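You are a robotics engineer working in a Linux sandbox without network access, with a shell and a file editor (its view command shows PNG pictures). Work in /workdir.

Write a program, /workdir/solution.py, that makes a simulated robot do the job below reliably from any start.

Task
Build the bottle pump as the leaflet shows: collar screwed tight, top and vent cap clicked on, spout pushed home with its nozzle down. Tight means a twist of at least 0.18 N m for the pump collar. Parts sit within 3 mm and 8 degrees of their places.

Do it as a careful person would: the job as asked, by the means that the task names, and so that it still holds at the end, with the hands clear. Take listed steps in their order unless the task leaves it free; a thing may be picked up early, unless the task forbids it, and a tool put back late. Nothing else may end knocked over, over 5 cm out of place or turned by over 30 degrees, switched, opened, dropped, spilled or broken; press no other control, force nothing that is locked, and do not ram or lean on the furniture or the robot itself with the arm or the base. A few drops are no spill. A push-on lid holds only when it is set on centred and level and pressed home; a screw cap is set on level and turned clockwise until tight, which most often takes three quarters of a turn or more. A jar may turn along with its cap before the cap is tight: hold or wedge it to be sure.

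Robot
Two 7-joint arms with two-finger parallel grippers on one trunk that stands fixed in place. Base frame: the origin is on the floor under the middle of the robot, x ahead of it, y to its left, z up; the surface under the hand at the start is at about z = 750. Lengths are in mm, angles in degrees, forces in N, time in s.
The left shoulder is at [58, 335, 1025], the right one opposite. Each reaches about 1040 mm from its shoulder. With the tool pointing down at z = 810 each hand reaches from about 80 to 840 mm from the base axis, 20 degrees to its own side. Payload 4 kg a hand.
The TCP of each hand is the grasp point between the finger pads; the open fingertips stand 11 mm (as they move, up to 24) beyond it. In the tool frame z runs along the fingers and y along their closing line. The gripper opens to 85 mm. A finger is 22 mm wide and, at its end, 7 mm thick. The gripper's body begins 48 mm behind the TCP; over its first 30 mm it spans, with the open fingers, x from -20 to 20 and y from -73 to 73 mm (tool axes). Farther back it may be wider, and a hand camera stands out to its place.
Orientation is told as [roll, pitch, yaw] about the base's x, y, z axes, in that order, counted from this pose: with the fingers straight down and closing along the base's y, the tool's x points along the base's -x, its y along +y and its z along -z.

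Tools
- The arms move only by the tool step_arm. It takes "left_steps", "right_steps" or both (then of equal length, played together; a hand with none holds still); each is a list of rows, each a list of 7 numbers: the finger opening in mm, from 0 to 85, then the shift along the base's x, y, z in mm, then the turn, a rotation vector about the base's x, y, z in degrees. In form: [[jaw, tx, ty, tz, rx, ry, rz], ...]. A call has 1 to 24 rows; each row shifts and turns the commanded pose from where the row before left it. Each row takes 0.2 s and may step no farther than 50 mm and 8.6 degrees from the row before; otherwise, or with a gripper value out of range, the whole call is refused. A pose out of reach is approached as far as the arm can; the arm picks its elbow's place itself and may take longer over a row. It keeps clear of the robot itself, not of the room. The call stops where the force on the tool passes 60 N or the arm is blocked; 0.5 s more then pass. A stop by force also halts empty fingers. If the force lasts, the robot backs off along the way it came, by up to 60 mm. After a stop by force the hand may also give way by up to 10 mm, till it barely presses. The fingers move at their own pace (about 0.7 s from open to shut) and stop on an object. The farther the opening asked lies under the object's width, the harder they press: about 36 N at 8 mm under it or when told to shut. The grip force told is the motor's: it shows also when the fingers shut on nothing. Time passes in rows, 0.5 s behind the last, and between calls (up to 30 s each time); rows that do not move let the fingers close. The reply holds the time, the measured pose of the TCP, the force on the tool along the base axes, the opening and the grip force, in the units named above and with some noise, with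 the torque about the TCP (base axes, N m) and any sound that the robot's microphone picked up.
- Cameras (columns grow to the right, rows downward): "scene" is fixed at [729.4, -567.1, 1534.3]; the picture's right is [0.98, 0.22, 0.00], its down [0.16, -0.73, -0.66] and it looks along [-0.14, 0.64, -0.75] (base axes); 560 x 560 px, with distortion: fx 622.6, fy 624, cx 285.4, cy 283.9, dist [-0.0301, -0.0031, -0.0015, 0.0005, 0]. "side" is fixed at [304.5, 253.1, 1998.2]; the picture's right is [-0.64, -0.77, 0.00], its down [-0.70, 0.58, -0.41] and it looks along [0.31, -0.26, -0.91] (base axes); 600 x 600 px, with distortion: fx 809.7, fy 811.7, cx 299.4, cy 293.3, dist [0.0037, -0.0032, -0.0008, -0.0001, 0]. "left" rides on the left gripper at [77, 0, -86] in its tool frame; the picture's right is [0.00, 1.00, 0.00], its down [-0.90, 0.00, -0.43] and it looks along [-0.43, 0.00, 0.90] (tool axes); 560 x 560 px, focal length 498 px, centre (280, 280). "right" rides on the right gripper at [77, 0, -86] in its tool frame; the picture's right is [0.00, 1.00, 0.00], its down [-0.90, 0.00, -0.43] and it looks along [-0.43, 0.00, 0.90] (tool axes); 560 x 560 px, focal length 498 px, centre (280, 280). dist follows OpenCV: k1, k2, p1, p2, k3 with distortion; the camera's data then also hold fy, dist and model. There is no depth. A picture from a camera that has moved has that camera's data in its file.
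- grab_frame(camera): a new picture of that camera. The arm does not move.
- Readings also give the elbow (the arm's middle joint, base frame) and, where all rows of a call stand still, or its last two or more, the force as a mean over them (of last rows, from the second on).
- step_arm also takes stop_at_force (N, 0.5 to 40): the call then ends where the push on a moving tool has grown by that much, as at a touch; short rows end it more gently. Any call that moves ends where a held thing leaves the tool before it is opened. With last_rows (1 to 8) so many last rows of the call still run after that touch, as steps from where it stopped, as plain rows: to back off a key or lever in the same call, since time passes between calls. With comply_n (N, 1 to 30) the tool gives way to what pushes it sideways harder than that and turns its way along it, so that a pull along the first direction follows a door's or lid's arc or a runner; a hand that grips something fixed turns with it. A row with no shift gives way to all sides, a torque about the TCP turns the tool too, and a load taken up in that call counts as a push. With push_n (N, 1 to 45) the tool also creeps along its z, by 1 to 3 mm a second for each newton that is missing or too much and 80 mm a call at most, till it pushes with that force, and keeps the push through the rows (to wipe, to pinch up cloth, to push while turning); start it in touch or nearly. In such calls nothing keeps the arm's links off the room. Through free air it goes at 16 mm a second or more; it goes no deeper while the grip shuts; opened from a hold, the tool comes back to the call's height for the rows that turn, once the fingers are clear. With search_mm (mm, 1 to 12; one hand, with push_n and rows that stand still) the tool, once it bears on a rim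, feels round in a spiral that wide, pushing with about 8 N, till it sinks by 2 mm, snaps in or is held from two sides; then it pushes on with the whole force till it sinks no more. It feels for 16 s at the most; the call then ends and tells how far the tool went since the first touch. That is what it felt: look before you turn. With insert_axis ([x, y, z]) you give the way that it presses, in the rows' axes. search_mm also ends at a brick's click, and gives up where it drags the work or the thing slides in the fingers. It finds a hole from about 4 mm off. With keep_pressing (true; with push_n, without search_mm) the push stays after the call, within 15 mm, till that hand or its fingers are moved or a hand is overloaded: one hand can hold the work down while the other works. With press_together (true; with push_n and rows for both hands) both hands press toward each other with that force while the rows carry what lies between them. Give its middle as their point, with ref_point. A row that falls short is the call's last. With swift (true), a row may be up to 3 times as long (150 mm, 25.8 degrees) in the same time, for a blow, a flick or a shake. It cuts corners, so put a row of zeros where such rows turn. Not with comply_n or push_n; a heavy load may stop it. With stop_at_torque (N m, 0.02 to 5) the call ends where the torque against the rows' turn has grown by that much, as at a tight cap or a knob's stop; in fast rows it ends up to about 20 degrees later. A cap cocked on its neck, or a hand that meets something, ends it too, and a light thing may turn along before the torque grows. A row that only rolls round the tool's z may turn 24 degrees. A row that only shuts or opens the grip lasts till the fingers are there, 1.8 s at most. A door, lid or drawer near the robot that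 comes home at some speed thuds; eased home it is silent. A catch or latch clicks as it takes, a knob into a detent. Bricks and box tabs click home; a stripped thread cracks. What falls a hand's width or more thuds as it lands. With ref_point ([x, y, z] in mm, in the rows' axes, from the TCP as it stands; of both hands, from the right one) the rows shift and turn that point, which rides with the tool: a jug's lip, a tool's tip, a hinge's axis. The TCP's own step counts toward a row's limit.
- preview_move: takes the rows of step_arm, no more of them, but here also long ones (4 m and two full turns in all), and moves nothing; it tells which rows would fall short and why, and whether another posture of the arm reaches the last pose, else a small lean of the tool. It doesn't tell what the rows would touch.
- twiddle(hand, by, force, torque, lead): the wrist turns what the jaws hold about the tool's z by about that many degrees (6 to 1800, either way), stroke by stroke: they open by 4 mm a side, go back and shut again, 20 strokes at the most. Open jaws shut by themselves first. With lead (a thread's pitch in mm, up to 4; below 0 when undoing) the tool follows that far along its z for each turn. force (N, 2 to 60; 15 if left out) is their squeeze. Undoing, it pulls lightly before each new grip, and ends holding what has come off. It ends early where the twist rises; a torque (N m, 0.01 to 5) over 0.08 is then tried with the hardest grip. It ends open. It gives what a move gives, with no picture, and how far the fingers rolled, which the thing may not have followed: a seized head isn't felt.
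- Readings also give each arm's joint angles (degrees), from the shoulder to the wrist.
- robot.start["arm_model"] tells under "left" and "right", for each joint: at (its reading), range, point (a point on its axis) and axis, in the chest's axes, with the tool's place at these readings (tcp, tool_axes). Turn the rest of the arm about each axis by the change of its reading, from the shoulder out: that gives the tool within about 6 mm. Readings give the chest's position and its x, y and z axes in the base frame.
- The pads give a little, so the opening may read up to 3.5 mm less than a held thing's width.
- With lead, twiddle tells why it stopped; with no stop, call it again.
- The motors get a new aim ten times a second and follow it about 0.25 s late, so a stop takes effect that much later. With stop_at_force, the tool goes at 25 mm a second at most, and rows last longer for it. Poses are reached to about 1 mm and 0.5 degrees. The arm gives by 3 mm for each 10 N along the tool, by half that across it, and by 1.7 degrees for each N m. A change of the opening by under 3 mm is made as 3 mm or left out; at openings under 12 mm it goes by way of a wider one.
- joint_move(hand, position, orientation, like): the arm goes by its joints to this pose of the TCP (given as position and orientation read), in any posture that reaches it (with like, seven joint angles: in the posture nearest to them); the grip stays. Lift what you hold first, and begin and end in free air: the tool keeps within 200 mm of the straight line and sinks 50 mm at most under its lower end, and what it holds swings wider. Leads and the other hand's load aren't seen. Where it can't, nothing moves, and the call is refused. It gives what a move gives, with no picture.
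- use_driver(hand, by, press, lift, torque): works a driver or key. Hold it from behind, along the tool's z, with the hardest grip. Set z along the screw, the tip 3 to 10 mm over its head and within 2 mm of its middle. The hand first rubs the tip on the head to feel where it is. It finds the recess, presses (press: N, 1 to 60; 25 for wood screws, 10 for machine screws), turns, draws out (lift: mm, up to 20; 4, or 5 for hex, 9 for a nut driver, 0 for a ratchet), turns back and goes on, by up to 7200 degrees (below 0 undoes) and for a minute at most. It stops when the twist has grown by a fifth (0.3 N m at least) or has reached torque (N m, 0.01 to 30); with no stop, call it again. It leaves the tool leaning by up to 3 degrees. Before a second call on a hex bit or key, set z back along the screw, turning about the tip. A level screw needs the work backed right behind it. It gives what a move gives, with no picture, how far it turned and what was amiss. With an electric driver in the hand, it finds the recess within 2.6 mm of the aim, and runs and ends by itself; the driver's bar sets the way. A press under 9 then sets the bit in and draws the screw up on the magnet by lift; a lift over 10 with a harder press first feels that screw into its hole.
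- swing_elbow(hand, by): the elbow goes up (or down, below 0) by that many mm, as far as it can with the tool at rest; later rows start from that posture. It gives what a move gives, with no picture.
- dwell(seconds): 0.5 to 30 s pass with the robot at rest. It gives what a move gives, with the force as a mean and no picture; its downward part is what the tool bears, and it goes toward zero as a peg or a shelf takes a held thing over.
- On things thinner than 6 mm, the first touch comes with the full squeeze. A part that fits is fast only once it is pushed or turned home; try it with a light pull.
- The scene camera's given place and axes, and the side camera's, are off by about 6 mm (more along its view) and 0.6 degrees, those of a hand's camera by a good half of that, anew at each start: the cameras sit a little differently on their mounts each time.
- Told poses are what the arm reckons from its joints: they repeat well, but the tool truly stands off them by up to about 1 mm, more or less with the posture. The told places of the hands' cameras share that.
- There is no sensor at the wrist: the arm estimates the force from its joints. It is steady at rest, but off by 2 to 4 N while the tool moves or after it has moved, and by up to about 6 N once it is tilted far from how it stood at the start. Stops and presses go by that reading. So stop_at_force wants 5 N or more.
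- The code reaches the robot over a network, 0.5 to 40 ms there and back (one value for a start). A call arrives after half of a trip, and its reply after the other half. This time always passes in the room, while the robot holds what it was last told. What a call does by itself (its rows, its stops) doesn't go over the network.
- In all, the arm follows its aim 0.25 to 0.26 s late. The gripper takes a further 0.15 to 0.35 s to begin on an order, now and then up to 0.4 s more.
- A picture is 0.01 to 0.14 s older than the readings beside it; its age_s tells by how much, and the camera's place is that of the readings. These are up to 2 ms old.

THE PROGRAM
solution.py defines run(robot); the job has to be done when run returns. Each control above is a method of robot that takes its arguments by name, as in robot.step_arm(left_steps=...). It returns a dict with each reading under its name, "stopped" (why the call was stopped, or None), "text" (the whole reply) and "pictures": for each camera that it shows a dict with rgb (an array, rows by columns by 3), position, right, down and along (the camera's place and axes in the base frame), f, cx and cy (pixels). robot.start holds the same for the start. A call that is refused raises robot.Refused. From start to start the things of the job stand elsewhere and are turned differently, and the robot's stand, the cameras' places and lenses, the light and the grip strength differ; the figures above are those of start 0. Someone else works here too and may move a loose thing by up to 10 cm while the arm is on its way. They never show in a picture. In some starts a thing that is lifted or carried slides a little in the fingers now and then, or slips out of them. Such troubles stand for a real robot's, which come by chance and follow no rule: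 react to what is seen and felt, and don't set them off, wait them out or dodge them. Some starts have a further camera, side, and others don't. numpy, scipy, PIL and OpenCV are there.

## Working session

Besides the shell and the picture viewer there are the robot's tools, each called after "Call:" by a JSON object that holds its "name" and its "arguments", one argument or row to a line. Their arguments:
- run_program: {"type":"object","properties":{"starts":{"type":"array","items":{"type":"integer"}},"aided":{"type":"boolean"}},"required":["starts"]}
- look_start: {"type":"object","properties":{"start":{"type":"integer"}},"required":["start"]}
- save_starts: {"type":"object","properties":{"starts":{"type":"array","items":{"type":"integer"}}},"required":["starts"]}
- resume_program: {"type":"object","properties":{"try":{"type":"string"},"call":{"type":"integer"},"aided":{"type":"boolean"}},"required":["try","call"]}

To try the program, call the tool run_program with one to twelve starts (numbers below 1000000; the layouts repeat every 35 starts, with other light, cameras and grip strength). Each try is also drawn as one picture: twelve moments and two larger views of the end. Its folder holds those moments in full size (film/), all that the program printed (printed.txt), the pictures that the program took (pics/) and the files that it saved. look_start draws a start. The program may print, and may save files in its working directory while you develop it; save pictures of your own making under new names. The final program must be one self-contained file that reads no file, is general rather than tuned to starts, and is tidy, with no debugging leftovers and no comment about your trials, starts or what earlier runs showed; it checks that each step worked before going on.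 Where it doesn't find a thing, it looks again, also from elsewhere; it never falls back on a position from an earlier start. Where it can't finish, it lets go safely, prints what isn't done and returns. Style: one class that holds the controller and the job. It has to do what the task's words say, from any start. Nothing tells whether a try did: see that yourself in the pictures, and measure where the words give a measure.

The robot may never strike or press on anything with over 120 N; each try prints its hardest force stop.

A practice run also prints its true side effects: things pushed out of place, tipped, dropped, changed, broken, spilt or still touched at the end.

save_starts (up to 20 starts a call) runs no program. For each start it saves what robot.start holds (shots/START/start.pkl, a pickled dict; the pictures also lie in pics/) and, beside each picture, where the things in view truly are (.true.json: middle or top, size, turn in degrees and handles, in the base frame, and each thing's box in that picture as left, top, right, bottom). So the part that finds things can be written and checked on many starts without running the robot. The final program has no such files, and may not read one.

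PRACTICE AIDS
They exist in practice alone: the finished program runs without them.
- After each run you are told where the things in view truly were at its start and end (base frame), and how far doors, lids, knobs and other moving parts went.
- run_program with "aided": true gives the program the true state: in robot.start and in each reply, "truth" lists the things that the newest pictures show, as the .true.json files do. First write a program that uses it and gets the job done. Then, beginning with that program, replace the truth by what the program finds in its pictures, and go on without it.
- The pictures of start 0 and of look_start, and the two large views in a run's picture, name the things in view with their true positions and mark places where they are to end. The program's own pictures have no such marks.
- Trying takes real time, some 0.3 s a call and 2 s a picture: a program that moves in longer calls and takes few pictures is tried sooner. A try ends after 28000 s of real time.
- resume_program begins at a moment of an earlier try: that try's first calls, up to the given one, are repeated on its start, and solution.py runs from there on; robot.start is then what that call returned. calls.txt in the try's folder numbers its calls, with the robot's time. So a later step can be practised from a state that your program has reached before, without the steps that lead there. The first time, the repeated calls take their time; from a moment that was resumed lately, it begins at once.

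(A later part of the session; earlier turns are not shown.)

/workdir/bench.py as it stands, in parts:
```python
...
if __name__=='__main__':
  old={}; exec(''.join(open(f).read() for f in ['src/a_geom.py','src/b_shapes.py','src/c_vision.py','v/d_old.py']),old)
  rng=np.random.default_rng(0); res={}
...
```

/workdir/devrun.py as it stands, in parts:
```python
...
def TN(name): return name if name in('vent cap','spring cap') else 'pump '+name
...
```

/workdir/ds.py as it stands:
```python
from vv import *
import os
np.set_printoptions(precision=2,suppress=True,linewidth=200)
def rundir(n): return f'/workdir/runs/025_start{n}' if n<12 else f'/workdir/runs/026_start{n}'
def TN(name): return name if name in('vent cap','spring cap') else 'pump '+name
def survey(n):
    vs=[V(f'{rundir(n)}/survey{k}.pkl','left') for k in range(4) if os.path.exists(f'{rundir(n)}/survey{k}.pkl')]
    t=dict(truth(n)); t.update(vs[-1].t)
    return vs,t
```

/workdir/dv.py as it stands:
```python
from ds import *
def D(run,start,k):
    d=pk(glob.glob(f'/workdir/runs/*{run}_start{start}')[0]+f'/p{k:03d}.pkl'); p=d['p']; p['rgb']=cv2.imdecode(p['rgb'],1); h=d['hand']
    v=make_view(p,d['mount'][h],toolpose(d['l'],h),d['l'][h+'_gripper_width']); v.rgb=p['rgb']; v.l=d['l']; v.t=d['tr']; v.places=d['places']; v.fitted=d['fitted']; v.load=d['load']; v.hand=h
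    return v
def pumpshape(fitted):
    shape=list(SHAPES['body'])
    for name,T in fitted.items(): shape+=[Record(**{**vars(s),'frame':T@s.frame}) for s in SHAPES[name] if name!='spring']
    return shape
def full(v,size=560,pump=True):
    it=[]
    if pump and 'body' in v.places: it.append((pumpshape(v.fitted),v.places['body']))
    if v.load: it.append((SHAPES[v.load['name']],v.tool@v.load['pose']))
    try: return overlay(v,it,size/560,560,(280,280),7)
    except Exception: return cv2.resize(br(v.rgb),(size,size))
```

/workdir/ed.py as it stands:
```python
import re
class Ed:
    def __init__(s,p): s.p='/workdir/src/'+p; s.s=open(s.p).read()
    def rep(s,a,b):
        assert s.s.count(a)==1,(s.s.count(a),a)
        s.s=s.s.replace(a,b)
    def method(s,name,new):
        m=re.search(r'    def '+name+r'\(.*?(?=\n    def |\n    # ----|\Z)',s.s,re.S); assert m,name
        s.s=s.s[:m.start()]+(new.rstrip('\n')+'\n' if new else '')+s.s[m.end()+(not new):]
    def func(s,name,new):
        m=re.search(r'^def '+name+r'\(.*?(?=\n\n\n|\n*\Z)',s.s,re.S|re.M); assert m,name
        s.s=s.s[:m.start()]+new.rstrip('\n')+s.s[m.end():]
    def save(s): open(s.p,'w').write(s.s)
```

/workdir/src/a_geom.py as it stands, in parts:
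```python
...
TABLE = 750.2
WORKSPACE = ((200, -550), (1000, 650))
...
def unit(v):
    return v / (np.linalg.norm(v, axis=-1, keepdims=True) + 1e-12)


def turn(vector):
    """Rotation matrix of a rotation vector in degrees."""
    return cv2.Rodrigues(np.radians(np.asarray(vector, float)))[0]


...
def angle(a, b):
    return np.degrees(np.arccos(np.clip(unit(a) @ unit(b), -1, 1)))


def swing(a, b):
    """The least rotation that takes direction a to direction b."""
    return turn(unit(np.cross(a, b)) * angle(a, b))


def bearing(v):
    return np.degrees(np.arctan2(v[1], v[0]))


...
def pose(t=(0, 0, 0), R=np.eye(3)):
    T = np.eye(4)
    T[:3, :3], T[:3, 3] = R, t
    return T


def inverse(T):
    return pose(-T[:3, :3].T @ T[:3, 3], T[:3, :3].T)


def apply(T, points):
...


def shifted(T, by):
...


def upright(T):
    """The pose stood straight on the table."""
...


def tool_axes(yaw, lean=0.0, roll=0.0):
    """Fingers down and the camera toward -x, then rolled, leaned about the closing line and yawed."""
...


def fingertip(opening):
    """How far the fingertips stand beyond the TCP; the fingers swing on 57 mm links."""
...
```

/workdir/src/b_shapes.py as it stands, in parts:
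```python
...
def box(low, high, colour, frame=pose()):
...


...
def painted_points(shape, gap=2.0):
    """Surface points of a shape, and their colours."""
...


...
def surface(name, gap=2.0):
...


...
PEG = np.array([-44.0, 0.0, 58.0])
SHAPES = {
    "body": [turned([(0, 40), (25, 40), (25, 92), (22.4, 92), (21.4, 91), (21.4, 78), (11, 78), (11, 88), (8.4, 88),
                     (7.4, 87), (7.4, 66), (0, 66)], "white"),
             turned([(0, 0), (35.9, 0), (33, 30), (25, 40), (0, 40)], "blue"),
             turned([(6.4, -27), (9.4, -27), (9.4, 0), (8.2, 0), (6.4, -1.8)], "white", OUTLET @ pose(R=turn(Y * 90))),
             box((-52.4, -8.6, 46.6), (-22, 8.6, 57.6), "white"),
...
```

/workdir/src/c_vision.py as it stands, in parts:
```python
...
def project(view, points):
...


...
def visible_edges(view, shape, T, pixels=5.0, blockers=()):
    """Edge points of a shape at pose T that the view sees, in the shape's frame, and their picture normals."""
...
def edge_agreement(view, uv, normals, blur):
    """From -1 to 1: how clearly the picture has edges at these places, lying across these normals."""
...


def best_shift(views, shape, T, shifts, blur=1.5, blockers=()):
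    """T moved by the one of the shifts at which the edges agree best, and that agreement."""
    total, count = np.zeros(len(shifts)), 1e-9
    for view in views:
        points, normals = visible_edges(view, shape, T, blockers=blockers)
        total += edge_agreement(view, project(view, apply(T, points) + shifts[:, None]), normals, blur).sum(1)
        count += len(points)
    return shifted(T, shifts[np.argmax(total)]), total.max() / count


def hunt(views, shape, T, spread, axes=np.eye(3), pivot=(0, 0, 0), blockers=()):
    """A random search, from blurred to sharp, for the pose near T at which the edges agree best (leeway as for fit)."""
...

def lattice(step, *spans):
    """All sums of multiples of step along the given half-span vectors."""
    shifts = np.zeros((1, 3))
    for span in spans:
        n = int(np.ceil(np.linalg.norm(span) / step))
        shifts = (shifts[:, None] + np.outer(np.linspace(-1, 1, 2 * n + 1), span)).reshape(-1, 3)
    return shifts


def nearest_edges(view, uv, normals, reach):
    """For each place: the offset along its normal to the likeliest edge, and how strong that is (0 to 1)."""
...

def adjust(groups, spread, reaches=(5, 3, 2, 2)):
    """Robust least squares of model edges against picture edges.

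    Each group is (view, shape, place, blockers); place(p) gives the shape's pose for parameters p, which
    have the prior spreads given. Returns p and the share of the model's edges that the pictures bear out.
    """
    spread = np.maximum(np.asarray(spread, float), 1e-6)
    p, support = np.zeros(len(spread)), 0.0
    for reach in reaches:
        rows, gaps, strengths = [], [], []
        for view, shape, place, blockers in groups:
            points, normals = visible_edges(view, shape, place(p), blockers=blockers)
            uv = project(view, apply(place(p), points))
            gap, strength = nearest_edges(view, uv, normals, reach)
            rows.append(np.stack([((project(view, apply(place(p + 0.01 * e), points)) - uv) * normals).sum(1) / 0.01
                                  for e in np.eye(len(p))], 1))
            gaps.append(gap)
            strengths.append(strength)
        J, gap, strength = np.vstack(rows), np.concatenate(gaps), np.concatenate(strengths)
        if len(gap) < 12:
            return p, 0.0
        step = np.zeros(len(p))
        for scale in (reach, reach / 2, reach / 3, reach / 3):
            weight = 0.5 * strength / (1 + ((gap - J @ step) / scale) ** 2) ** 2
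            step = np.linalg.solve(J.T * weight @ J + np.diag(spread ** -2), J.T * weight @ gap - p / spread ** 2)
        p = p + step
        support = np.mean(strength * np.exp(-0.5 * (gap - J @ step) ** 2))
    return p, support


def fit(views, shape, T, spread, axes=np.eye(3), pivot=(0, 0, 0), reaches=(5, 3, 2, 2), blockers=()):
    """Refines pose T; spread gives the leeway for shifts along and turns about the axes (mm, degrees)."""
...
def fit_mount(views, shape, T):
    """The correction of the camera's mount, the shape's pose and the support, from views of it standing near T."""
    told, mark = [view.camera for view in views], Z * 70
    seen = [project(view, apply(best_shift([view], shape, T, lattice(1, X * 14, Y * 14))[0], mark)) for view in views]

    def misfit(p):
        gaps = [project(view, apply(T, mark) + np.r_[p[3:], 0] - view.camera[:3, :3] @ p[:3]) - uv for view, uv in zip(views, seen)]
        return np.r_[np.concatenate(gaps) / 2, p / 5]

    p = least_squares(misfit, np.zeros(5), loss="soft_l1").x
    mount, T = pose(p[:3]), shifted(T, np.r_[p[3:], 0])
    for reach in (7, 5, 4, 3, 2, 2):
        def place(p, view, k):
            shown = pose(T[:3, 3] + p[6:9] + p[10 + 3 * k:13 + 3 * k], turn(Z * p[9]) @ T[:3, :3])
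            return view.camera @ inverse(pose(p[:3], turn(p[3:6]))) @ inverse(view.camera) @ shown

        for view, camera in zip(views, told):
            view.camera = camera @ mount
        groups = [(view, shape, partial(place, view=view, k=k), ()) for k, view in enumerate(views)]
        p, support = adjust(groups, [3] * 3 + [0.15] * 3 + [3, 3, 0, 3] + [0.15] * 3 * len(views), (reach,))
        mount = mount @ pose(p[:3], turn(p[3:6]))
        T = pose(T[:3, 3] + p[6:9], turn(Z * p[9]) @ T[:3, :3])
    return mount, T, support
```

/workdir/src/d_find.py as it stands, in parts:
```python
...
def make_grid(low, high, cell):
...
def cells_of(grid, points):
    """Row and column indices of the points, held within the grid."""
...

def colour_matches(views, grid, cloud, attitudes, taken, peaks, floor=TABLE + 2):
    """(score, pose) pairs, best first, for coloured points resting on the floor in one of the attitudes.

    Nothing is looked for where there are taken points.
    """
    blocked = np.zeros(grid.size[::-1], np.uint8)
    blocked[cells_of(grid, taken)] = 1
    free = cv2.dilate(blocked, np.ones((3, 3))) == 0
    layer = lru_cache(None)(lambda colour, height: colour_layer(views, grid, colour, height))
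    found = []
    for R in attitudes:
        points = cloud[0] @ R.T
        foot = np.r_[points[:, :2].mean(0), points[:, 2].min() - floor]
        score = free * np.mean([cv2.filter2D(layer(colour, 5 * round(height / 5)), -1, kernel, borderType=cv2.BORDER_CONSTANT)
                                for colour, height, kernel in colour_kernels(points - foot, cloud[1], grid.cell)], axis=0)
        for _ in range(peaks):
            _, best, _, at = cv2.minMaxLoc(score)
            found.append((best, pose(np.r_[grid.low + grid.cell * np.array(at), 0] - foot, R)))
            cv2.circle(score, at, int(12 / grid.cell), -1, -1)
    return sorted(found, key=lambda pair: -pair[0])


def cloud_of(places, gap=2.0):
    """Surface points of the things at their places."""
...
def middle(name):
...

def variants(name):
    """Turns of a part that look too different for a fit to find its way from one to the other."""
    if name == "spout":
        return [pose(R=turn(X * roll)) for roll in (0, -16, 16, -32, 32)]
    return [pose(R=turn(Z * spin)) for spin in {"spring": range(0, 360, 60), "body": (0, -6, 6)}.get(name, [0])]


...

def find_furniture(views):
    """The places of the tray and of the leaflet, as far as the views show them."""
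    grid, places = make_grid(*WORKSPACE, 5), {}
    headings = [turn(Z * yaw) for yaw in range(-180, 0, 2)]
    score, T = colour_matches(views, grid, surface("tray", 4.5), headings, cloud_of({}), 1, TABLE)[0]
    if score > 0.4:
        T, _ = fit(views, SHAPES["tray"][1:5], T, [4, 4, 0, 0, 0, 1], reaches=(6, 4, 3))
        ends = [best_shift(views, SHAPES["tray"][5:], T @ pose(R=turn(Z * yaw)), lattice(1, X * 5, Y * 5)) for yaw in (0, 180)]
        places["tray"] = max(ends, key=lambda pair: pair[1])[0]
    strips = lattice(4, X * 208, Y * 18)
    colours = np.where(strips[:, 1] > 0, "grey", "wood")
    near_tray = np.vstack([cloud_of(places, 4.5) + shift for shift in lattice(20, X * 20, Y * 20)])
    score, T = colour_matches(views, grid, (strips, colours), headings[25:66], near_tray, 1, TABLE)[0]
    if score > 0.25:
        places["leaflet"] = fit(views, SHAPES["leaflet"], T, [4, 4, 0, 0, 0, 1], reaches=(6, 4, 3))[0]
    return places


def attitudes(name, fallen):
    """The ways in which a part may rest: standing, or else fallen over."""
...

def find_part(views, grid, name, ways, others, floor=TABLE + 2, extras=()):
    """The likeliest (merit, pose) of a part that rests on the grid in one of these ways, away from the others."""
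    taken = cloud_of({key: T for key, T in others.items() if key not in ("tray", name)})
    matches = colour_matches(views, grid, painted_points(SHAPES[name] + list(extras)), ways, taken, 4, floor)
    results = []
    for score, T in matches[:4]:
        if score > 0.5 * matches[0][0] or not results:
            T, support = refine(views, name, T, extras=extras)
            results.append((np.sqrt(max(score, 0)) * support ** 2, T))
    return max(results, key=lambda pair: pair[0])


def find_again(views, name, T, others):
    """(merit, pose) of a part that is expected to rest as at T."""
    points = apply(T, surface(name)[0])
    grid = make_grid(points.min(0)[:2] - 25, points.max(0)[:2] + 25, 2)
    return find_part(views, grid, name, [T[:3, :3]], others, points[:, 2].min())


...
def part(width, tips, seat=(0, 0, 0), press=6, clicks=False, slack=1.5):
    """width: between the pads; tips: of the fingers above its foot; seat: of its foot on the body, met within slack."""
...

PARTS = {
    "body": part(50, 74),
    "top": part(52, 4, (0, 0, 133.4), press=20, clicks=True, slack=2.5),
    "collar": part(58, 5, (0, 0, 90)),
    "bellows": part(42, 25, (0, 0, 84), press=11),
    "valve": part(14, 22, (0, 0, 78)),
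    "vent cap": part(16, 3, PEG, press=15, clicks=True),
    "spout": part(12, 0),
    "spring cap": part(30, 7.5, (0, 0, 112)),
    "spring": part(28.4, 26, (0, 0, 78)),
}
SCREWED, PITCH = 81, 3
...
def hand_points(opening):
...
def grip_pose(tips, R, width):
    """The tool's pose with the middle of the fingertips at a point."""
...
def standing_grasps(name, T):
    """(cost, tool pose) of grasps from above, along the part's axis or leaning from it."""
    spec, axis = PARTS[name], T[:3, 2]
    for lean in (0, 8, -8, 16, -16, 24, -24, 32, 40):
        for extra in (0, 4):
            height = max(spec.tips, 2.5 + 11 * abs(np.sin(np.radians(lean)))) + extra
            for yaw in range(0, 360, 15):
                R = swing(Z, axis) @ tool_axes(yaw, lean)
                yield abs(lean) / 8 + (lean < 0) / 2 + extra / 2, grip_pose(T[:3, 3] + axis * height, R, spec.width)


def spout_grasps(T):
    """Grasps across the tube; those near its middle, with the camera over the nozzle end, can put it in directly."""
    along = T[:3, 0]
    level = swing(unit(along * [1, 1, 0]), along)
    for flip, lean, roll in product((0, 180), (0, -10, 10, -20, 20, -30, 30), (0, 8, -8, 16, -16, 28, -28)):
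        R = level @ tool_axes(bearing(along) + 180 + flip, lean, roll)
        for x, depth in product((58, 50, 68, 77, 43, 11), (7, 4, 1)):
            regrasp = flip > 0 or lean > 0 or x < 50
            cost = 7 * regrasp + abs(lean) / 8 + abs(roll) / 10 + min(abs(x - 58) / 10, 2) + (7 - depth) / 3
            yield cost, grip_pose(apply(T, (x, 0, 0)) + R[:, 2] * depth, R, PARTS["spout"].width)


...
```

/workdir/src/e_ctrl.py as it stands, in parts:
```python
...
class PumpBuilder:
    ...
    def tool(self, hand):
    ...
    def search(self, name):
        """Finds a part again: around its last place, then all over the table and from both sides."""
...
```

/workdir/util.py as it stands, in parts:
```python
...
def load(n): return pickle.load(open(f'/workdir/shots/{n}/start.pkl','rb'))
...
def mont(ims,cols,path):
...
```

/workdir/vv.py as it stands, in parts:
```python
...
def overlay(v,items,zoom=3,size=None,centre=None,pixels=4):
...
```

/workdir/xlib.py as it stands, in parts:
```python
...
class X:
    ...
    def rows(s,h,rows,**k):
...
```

```bash
cd /workdir; cat > bench2.py <<'E'
from dv import *
import re,sys,time
cv2.setNumThreads(1)
def loads(pats,key='load'):
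    for pat in pats:
      for d in sorted(glob.glob(f'/workdir/runs/{pat}')):
        run,st=re.search(r'(\d+)_start(\d+)',d).groups(); seen={}
        for l in open(d+'/log.txt'):
            m=re.match(r'\[\d+ p(\d+) \d+s\] '+key+r' (.*?) [\d.]+ \[',l)
            if m and seen.setdefault(m[2],0)<1: seen[m[2]]+=1; yield run,int(st),int(m[1]),m[2]
def inhand(view,name,held,wide,spread):
    axes=view.tool[:3,:3]; tips=(inverse(held)@pose(Z*fingertip(PARTS[name].width)))[:3,3]
    found=[]
    for spin in ([pose(R=turn(Z*s)) for s in range(0,360,60)] if name=='spring' else [pose()]):
        piv=apply(inverse(spin),tips)
        T=hunt([view],SHAPES[name],view.tool@held@spin,wide,axes,piv)
        found.append(fit([view],SHAPES[name],T,spread,axes,piv))
    return max(found,key=lambda p:p[1])
if __name__=='__main__':
  rng=np.random.default_rng(0); rows=[]
  for run,st,k,name in loads(sys.argv[1:]):
    v=D(run,st,k); held=v.load['pose']; c=np.array(v.t[TN(name)]['centre']); s=f'{name:10s} {run}/{st} '
    e=lambda T: v.tool[:3,:3].T@(apply(T,middle(name))-c)
    s+='prior %s |'%e(v.tool@held).round(1)
    for dz in (0,-6):
      for wide,spread in (([1.5,1,5,1,4,1],[2,1,3,1.5,2,1.5]),):
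        T,su=inhand(v,name,shifted(held,Z*dz),wide,spread); s+=' %s t%.0f/%d %.2f |'%(e(T).round(1),angle(T[:3,2],Z),v.t[TN(name)]['tilt'],su)
    rows.append(s)
  print('\n'.join(rows))
E
time (./py bench2.py '029_start1' '030_start1' '031_start5' > v/o1 & ./py bench2.py '031_start2' '030_start2'  > v/o2; wait; sort v/o1 v/o2 | sed 's/  */ /g')
```

```text
bellows 029/1 prior [0.1 0.1 0.2] | [-0.4 -0.7 0.6] t1/0 0.53 | [-0.4 -0.7 0.6] t1/0 0.53 |
bellows 030/1 prior [0.6 0.5 0.1] | [-0.5 0.1 1.1] t0/0 0.52 | [-0.4 0. 1.1] t0/0 0.52 |
bellows 030/2 prior [-0.7 0.2 0.5] | [-1.6 -0.5 1.4] t0/0 0.52 | [-1.6 -0.5 1.4] t0/0 0.52 |
bellows 031/2 prior [-0. -0.3 0.3] | [-1. -0.9 0.8] t1/0 0.51 | [-1. -0.9 0.8] t1/0 0.51 |
collar 029/1 prior [-0.7 -0.3 -0.1] | [-0.4 -0.3 -0.5] t0/0 0.55 | [-0.4 -0.3 -0.5] t0/0 0.55 |
collar 030/1 prior [-0.6 -0. 0.2] | [-0.5 0.2 -0.7] t1/0 0.54 | [-0.5 0.2 -0.7] t1/0 0.54 |
collar 030/2 prior [-0.7 -0.5 -0.5] | [-0.5 -0.7 -0.6] t0/0 0.56 | [-0.5 -0.7 -0.7] t0/0 0.56 |
collar 031/2 prior [-1.1 0.2 -0.1] | [-0.8 -0. -0.3] t1/0 0.55 | [-0.8 -0. -0.3] t1/0 0.55 |
spout 029/1 prior [-1. 0. 0.7] | [-0.9 0.8 0.3] t1/2 0.73 | [-0.9 0.8 0.3] t1/2 0.73 |
spout 030/1 prior [-0.5 -0.4 -0.4] | [-0.8 0.1 -0.5] t0/1 0.76 | [-0.8 0.1 -0.5] t0/1 0.76 |
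spout 031/2 prior [-1.5 -0.2 -2.2] | [-0.3 0.4 -1.9] t82/77 0.65 | [-0.4 0.4 -1.8] t82/77 0.65 |
spring 029/1 prior [-1. 0.3 2.4] | [-1.3 -0.3 2.3] t3/3 0.73 | [-1.3 -0.3 2.3] t3/3 0.73 |
spring 030/1 prior [ 0.1 -0.8 0.3] | [-0.6 -1.2 1.6] t2/1 0.67 | [-0.3 -1.2 1.3] t2/1 0.65 |
spring 030/2 prior [0.3 0.1 0.3] | [-2.2 -0.3 0.6] t9/0 0.63 | [-2.1 -0.4 0.4] t9/0 0.62 |
spring 031/2 prior [0.3 0.1 0.5] | [-1.8 -0.1 1.6] t9/1 0.61 | [-0.4 -0.2 0.6] t10/1 0.61 |
spring cap 029/1 prior [0.8 0. 0.3] | [ 1.4 -0.6 -0.5] t1/1 0.90 | [ 1.4 -0.6 -0.5] t1/1 0.90 |
spring cap 030/1 prior [ 0.5 -0.3 0.5] | [ 0.9 -1.1 -0.7] t1/2 0.91 | [ 0.9 -1.1 -0.7] t1/2 0.91 |
spring cap 030/2 prior [ 0.6 0.9 -0.5] | [ 0.5 0.3 -0.8] t0/0 0.91 | [ 0.6 0.3 -0.8] t0/0 0.91 |
spring cap 031/2 prior [0.3 0.3 0.4] | [ 0.9 -0.5 -0.3] t1/0 0.90 | [ 0.9 -0.5 -0.3] t1/0 0.90 |
top 029/1 prior [ 0.9 -0.1 0.3] | [-0.6 -0.4 2. ] t0/0 0.76 | [-0.6 -0.4 2. ] t0/0 0.75 |
top 030/1 prior [ 0.4 0.4 -0. ] | [-0.6 0.1 1.5] t0/0 0.74 | [-0.6 0.1 1.5] t0/0 0.74 |
top 030/2 prior [-0.7 0. -0.1] | [-1.6 -0.4 1.3] t0/0 0.65 | [-1.6 -0.4 1.3] t0/0 0.66 |
top 031/2 prior [-1.8 -0.4 1.1] | [-2.5 -0.4 1.5] t1/1 0.65 | [-2.5 -0.4 1.6] t1/1 0.65 |
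valve 029/1 prior [ 0.1 -0.1 -0.4] | [ 0.4 -0.2 -0.4] t1/0 0.76 | [ 0.5 -0.2 -0.5] t1/0 0.76 |
valve 030/1 prior [0.1 0.6 0.2] | [ 0.4 -0.1 0.1] t1/1 0.82 | [ 0.4 -0.1 0. ] t1/1 0.82 |
valve 030/2 prior [ 0.4 -0.4 0.4] | [-0.2 -0.8 0.9] t1/1 0.75 | [-0.2 -0.8 0.8] t1/1 0.76 |
valve 031/2 prior [-0. -0.2 -0.2] | [-0.1 -0.7 -0.1] t1/0 0.77 | [-0. -0.7 -0.2] t1/0 0.77 |
vent cap 029/1 prior [-0.2 -0.3 0.5] | [-0.5 -1. 0.1] t1/0 0.84 | [-0.5 -1. 0.1] t1/0 0.84 |
vent cap 030/1 prior [-0.2 0.2 0. ] | [-0.4 -0.7 -0.4] t3/3 0.85 | [-0.3 -0.7 -0.5] t3/3 0.85 |
vent cap 030/2 prior [-0.7 -0.5 0. ] | [-1.2 -0.7 0.3] t1/0 0.84 | [-1.2 -0.7 0.3] t1/0 0.83 |
vent cap 031/2 prior [ 0.7 -0.1 -0.3] | [-0.5 -0.4 0. ] t1/0 0.81 | [-0.5 -0.4 0. ] t1/0 0.81 |
vent cap 031/5 prior [-0.5 -0.3 -3. ] | [ 0.7 0.7 -0.3] t0/1 0.85 | [ 0.7 0.7 -0.4] t0/1 0.85 |
real	0m9.950s
user	0m18.781s
sys	0m0.198s
```

```bash
cd /workdir; cat > e23.py <<'E'
from bench2 import *
ims=[]
for run,st,k,name in loads(['030_start2','030_start1']):
    if name!='spring': continue
    v=D(run,st,k); held=v.load['pose']; T,su=inhand(v,name,held,[1.5,1,5,1,4,1],[2,1,3,1.5,2,1.5])
    c=project(v,apply(v.tool@held,(0,0,22)))
    T0=v.tool@held; Tt=pose(T0[:3,3],swing(Z,T0[:3,2])@turn(Z*v.t['pump spring']['yaw']))
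    Tt,s2=fit([v],SHAPES['spring'],Tt,[1,1,1,1,1,3]); print(su,s2)
    ims+=[overlay(v,[([box((0,0,0),(.01,.01,9),'x')],pose(v.camera[:3,3]+v.camera[:3,2]*100))],2.9,190,c),overlay(v,[(SHAPES['spring'],T)],2.9,190,c),overlay(v,[(SHAPES['spring'],Tt)],2.9,190,c)]
mont(ims,3,'v/a.png')
E
./py e23.py
```

```text
0.6315030536111684 0.5592524216312232
0.6675934830623609 0.6985847420274923
```

View /workdir/v/a.png

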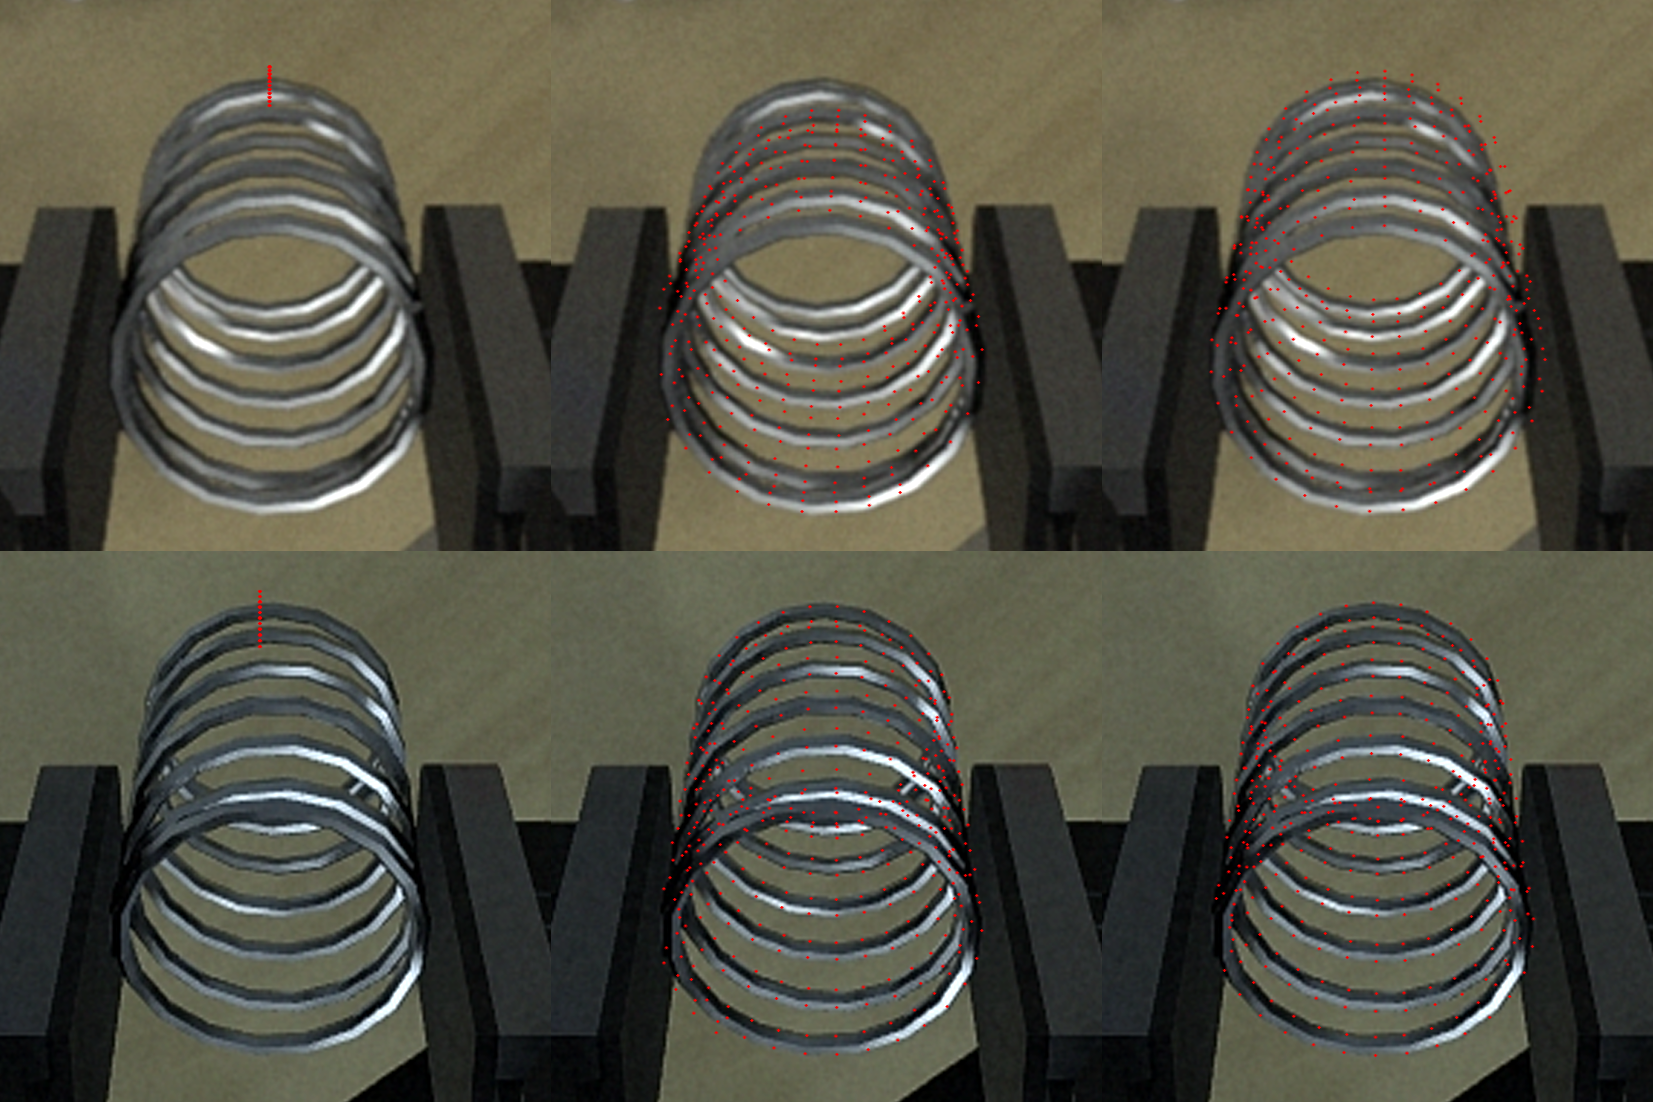

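```bash
cd /workdir; cat > t.py <<'E'
from ed import Ed
c=Ed('c_vision.py')
c.func('best_shift','@@'); c.rep('@@\n\n\n','')
c.func('hunt','''def moved(T, p, axes, centre):
    """T shifted by p[:3] along the axes and turned by p[3:] about them, round the centre."""
    R = turn(axes @ p[3:])
    return pose(centre - R @ centre + axes @ p[:3], R) @ T


def hunt(views, shape, T, leeway, axes, centre, blockers):
    """A random search, from blurred to sharp, for the pose near T at which the edges agree best."""
    random, scale = np.random.default_rng(0), views[-1].f / np.linalg.norm(centre - views[-1].camera[:3, 3])
    mean, scatter, found = np.zeros(6), np.diag(leeway), T
    for blur in (1.8, 1.4, 1.1, 0.8, 0.6, 0.5):
        tries = mean + random.normal(size=(400, 6)) @ scatter
        turns = Rotation.from_rotvec(tries[:, 3:] @ axes.T, degrees=True).as_matrix().transpose(0, 2, 1)
        score, count = 0, 1e-9
        for view in views:
            points, normals = visible_edges(view, shape, found, 8, blockers)
            points = (apply(T, points) - centre) @ turns + (centre + tries[:, :3] @ axes.T)[:, None]
            score += edge_agreement(view, project(view, points), normals, max(round(blur * scale), 1.2)).sum(1)
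            count += len(normals)
        best = tries[np.argsort(0.002 * ((tries / (leeway + 1e-6)) ** 2).sum(1) - score / count)[:30]]
        mean = best.mean(0)
        scatter, found = np.linalg.qr((best - mean) / 4.5)[1], moved(T, mean, axes, centre)
    return found
''')
c.func('fit','''def fit(views, shape, T, leeway, axes=np.eye(3), pivot=(0, 0, 0), blockers=()):
    """The pose near T that suits the pictures best, and their support for it.

    leeway: the likely shifts along the axes (mm) and turns about them (degrees); pivot: in the shape's frame.
    """
    leeway = np.array(leeway, float)
    T = hunt(views, shape, T, leeway, axes, apply(T, pivot), blockers)
    place = partial(moved, T, axes=axes, centre=apply(T, pivot))
    p, support = adjust([(view, shape, place, blockers) for view in views], np.minimum(leeway, 5))
    return place(p), support
''')
c.rep('def adjust(groups, spread, reaches=(5, 3, 2, 2)):','def adjust(groups, spread, reaches=(5, 4, 3, 2, 2)):')
c.rep('''apply(best_shift([view], shape, T, lattice(1, X * 14, Y * 14))[0], mark)''','''apply(fit([view], shape, T, [7, 7, 4, 0, 0, 3])[0], mark)''')
c.rep('''def lattice(step, *spans):
    """All sums of multiples of step along the given half-span vectors."""
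    shifts = np.zeros((1, 3))
    for span in spans:
        n = int(np.ceil(np.linalg.norm(span) / step))
        shifts = (shifts[:, None] + np.outer(np.linspace(-1, 1, 2 * n + 1), span)).reshape(-1, 3)
    return shifts


''','')
c.save()

d=Ed('d_find.py')
d.func('variants','@@'); d.rep('@@\n\n\n','')
d.func('refine','''def stands(T):
    return angle(T[:3, 2], Z) < 35


def flipped(name, T):
    """The part in the same place with its ends swapped."""
    return T @ pose(2 * middle(name)[2] * Z, turn(X * 180))


def refine(views, name, T, extras=()):
    """The pose near T of a loose part, and its support; extras are solids fitted to the part."""
    tilt = 8 if abs(T[2, 2]) < 0.5 else 3
    turns = (20, 4, 6) if name == "spout" else (tilt, tilt, 2 * tilt * (name == "body"))
    return fit(views, SHAPES[name] + list(extras), T, (4, 4, 4, *turns), T[:3, :3], middle(name))
''')
d.func('find_furniture','''def find_furniture(views):
    """The places of the tray and of the leaflet, as far as the views show them."""
    grid, places = make_grid(*WORKSPACE, 5), {}
    headings = [turn(Z * yaw) for yaw in range(-180, 0, 2)]
    score, T = colour_matches(views, grid, surface("tray", 4.5), headings, cloud_of({}), 1, TABLE)[0]
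    if score > 0.4:
        T, _ = fit(views, SHAPES["tray"][1:5], T, [3, 3, 0, 0, 0, 1])
        ends = [(fit(views, SHAPES["tray"][5:], T @ end, [2, 2, 2, 0, 0, 0])[1], T @ end) for end in (pose(), pose(R=turn(Z * 180)))]
        places["tray"] = max(ends, key=lambda pair: pair[0])[1]
    strips = np.array(list(product(range(-208, 209, 4), range(-18, 19, 4), [0])), float)
    colours = np.where(strips[:, 1] > 0, "grey", "wood")
    near_tray = np.vstack([cloud_of(places, 4.5) + (x, y, 0) for x, y in product((-20, 20), repeat=2)])
    score, T = colour_matches(views, grid, (strips, colours), headings[25:66], near_tray, 1, TABLE)[0]
    if score > 0.25:
        places["leaflet"] = fit(views, SHAPES["leaflet"], T, [3, 3, 0, 0, 0, 1])[0]
    return places
''')
d.func('attitudes','''def attitudes(name, lying=False):
    """The ways in which a part may rest: as it is laid out, or else on its side."""
    round_about = [turn(Z * yaw) for yaw in range(0, 360, 10)]
    if name == "spout":
        return [R @ turn(X * roll) for R in round_about for roll in (0, 60, 95, 120, -60, -95, -120)]
    if name == "body":
        return [R @ turn(Y * 97) @ turn(Z * spin) for R in round_about for spin in (90, -90)] if lying else round_about
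    return [R @ turn(Y * 90) for R in round_about[:18]] if lying else [np.eye(3)]
''')
d.func('find_part','''def find_part(views, grid, name, ways, others, floor=TABLE + 2, extras=(), either_end=False):
    """The likeliest (merit, pose) of a part that rests on the grid in one of these ways, away from the others."""
    taken = cloud_of({key: T for key, T in others.items() if key not in ("tray", name)})
    matches = colour_matches(views, grid, painted_points(SHAPES[name] + list(extras)), ways, taken, 4, floor)
    results = []
    for score, T in matches[:4]:
        if score > 0.5 * matches[0][0] or not results:
            for guess in [T, flipped(name, T)][:1 + either_end]:
                found, support = refine(views, name, guess, extras)
                results.append((np.sqrt(max(score, 0)) * support ** 2, found))
    return max(results, key=lambda pair: pair[0])


def find_stray(views, grid, name, others, extras=()):
    """The likeliest (merit, pose) of a part that may have fallen any way up."""
    return max((find_part(views, grid, name, attitudes(name, lying), others, extras=extras, either_end=name not in ("body", "spout"))
                for lying in [False, True][:1 + (name != "spout")]), key=lambda pair: pair[0])
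''')
d.func('find_again','''def grid_around(name, T):
    points = apply(T, surface(name)[0])
    return make_grid(points.min(0)[:2] - 25, points.max(0)[:2] + 25, 2)


def find_again(views, name, T, others):
    """(merit, pose) of a part that is expected to rest as at T."""
    return find_part(views, grid_around(name, T), name, [T[:3, :3]], others, apply(T, surface(name)[0])[:, 2].min())
''')
d.func('part','''def part(width, tips, band, seat=(0, 0, 0), press=6, slack=3.5):
    """width: between the pads; tips: of the fingers, and band: the middle of what they can hold, above its foot;
    seat: of its foot on the body, met within slack when it is pressed down."""
    return Record(width=width, tips=tips, band=band, seat=np.array(seat, float), press=press, slack=slack)
''')
import re
d.s=re.sub(r'PARTS = \{.*?\n\}','''PARTS = {
    "body": part(50, 72, 82),
    "top": part(52, 4, 8, (0, 0, 133.4), press=20, slack=1),
    "collar": part(58, 4, 8, (0, 0, 90), slack=1.5),
    "bellows": part(42, 24, 32, (0, 0, 84), press=11),
    "valve": part(14, 18, 25, (0, 0, 78)),
    "vent cap": part(16, 3, 9, PEG, press=16, slack=1),
    "spout": part(12, 0, 0),
    "spring cap": part(30, 4, 10, (0, 0, 112)),
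    "spring": part(28.4, 19, 24, (0, 0, 78), slack=5),
}''',d.s,flags=re.S)
d.rep('''height = max(spec.tips, 2.5 + 11 * abs(np.sin(np.radians(lean)))) + extra''','''height = spec.tips + 11 * abs(np.sin(np.radians(lean))) + extra''')
d.rep('''def spout_grasps(T):''','''def resting_poses(name, held, spots, pitches, yaws):
    """(pitch, tool pose) pairs that stand a held part on the spots, pitched about the closing line and yawed."""
    axis = held[:3, 2]
    across = unit(Y - axis * axis[1])
    spin = np.array([np.cross(across, axis), across, axis]) @ held[:3, :3]
    for pitch, yaw in product(pitches, yaws):
        R = turn(Z * yaw) @ turn(Y * pitch) @ spin
        foot = np.r_[(R @ middle(name))[:2], (surface(name, 4.0)[0] @ R[2]).min()]
        for spot in spots:
            yield pitch, pose(np.r_[spot, TABLE] - foot, R) @ inverse(held)


def fallen_grasps(name, T):
    """Grasps of a part on its side or its head; the cheap ones can set it down a quarter turn nearer to upright."""
    spec, lying = PARTS[name], abs(T[2, 2]) < 0.7
    for yaw, lean in product(bearing(T[:3, 2]) + np.arange(0, 360, 180 if lying else 30), (-40, -33, -26, -13, 0, 13, 26, 50, 57, 64)):
        R = tool_axes(yaw, lean)
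        for depth, aside in product((3, 6, 10), (0, -4, 4, -7, 7)):
            G = grip_pose(apply(T, Z * spec.band) + R[:, 2] * depth + R[:, 0] * aside, R, spec.width)
            lowest = max(apply(after, hand_points(spec.width + 11))[:, 2].min()
                         for _, after in resting_poses(name, inverse(G) @ T, [(0, 0)], [0] if lying else [90, -90], [0]))
            yield (15 if lowest < TABLE + 3 else 0) + abs(aside) / 4 + (10 - depth) / 3, G


def spout_grasps(T):''')
d.rep('(7, 4, 1))','(11, 7, 4, 1))'); d.rep('(7 - depth) / 3\n            yield cost, grip_pose(apply(T, (x','(11 - depth) / 3\n            yield cost, grip_pose(apply(T, (x')
d.func('arched','''def lifted(poses, carried, obstacles, low):
    """The poses raised till the carried points pass over the obstacles; if low, they also sink where there is room."""
    grid = make_grid(*WORKSPACE, 6)
    heights = np.full(grid.size[::-1], TABLE, np.float32)
    np.maximum.at(heights, cells_of(grid, obstacles), obstacles[:, 2])
    heights = cv2.dilate(heights, np.ones((7, 7))) + (12 if low else 18)
    needs = np.array([(heights[cells_of(grid, c)] - c[:, 2]).max() for c in (apply(T, carried) for T in poses)])
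    ends = [0, -1] if low else slice(None)
    needs[ends] = np.maximum(needs[ends], 0)
    apart = np.abs(np.subtract.outer(np.arange(len(poses)), np.arange(len(poses))))
    return [shifted(T, Z * lift) for T, lift in zip(poses, (needs - apart * (25 if low else 12)).max(1))]
''')
d.save()
E
./py t.py; sed -n '/def route/,/def calibrate/p' src/e_ctrl.py | head -5
```

```text
    def route(self, hand, *goals):
        """Steps over everything to the first goal, if the arm can follow them and go on to the other goals."""
        carried, start = hand_points(self.opening[hand]), self.tool(hand)
        if self.load and self.load.hand == hand:
            carried = np.vstack([carried, apply(self.load.pose, surface(self.load.name, 6)[0])])
```

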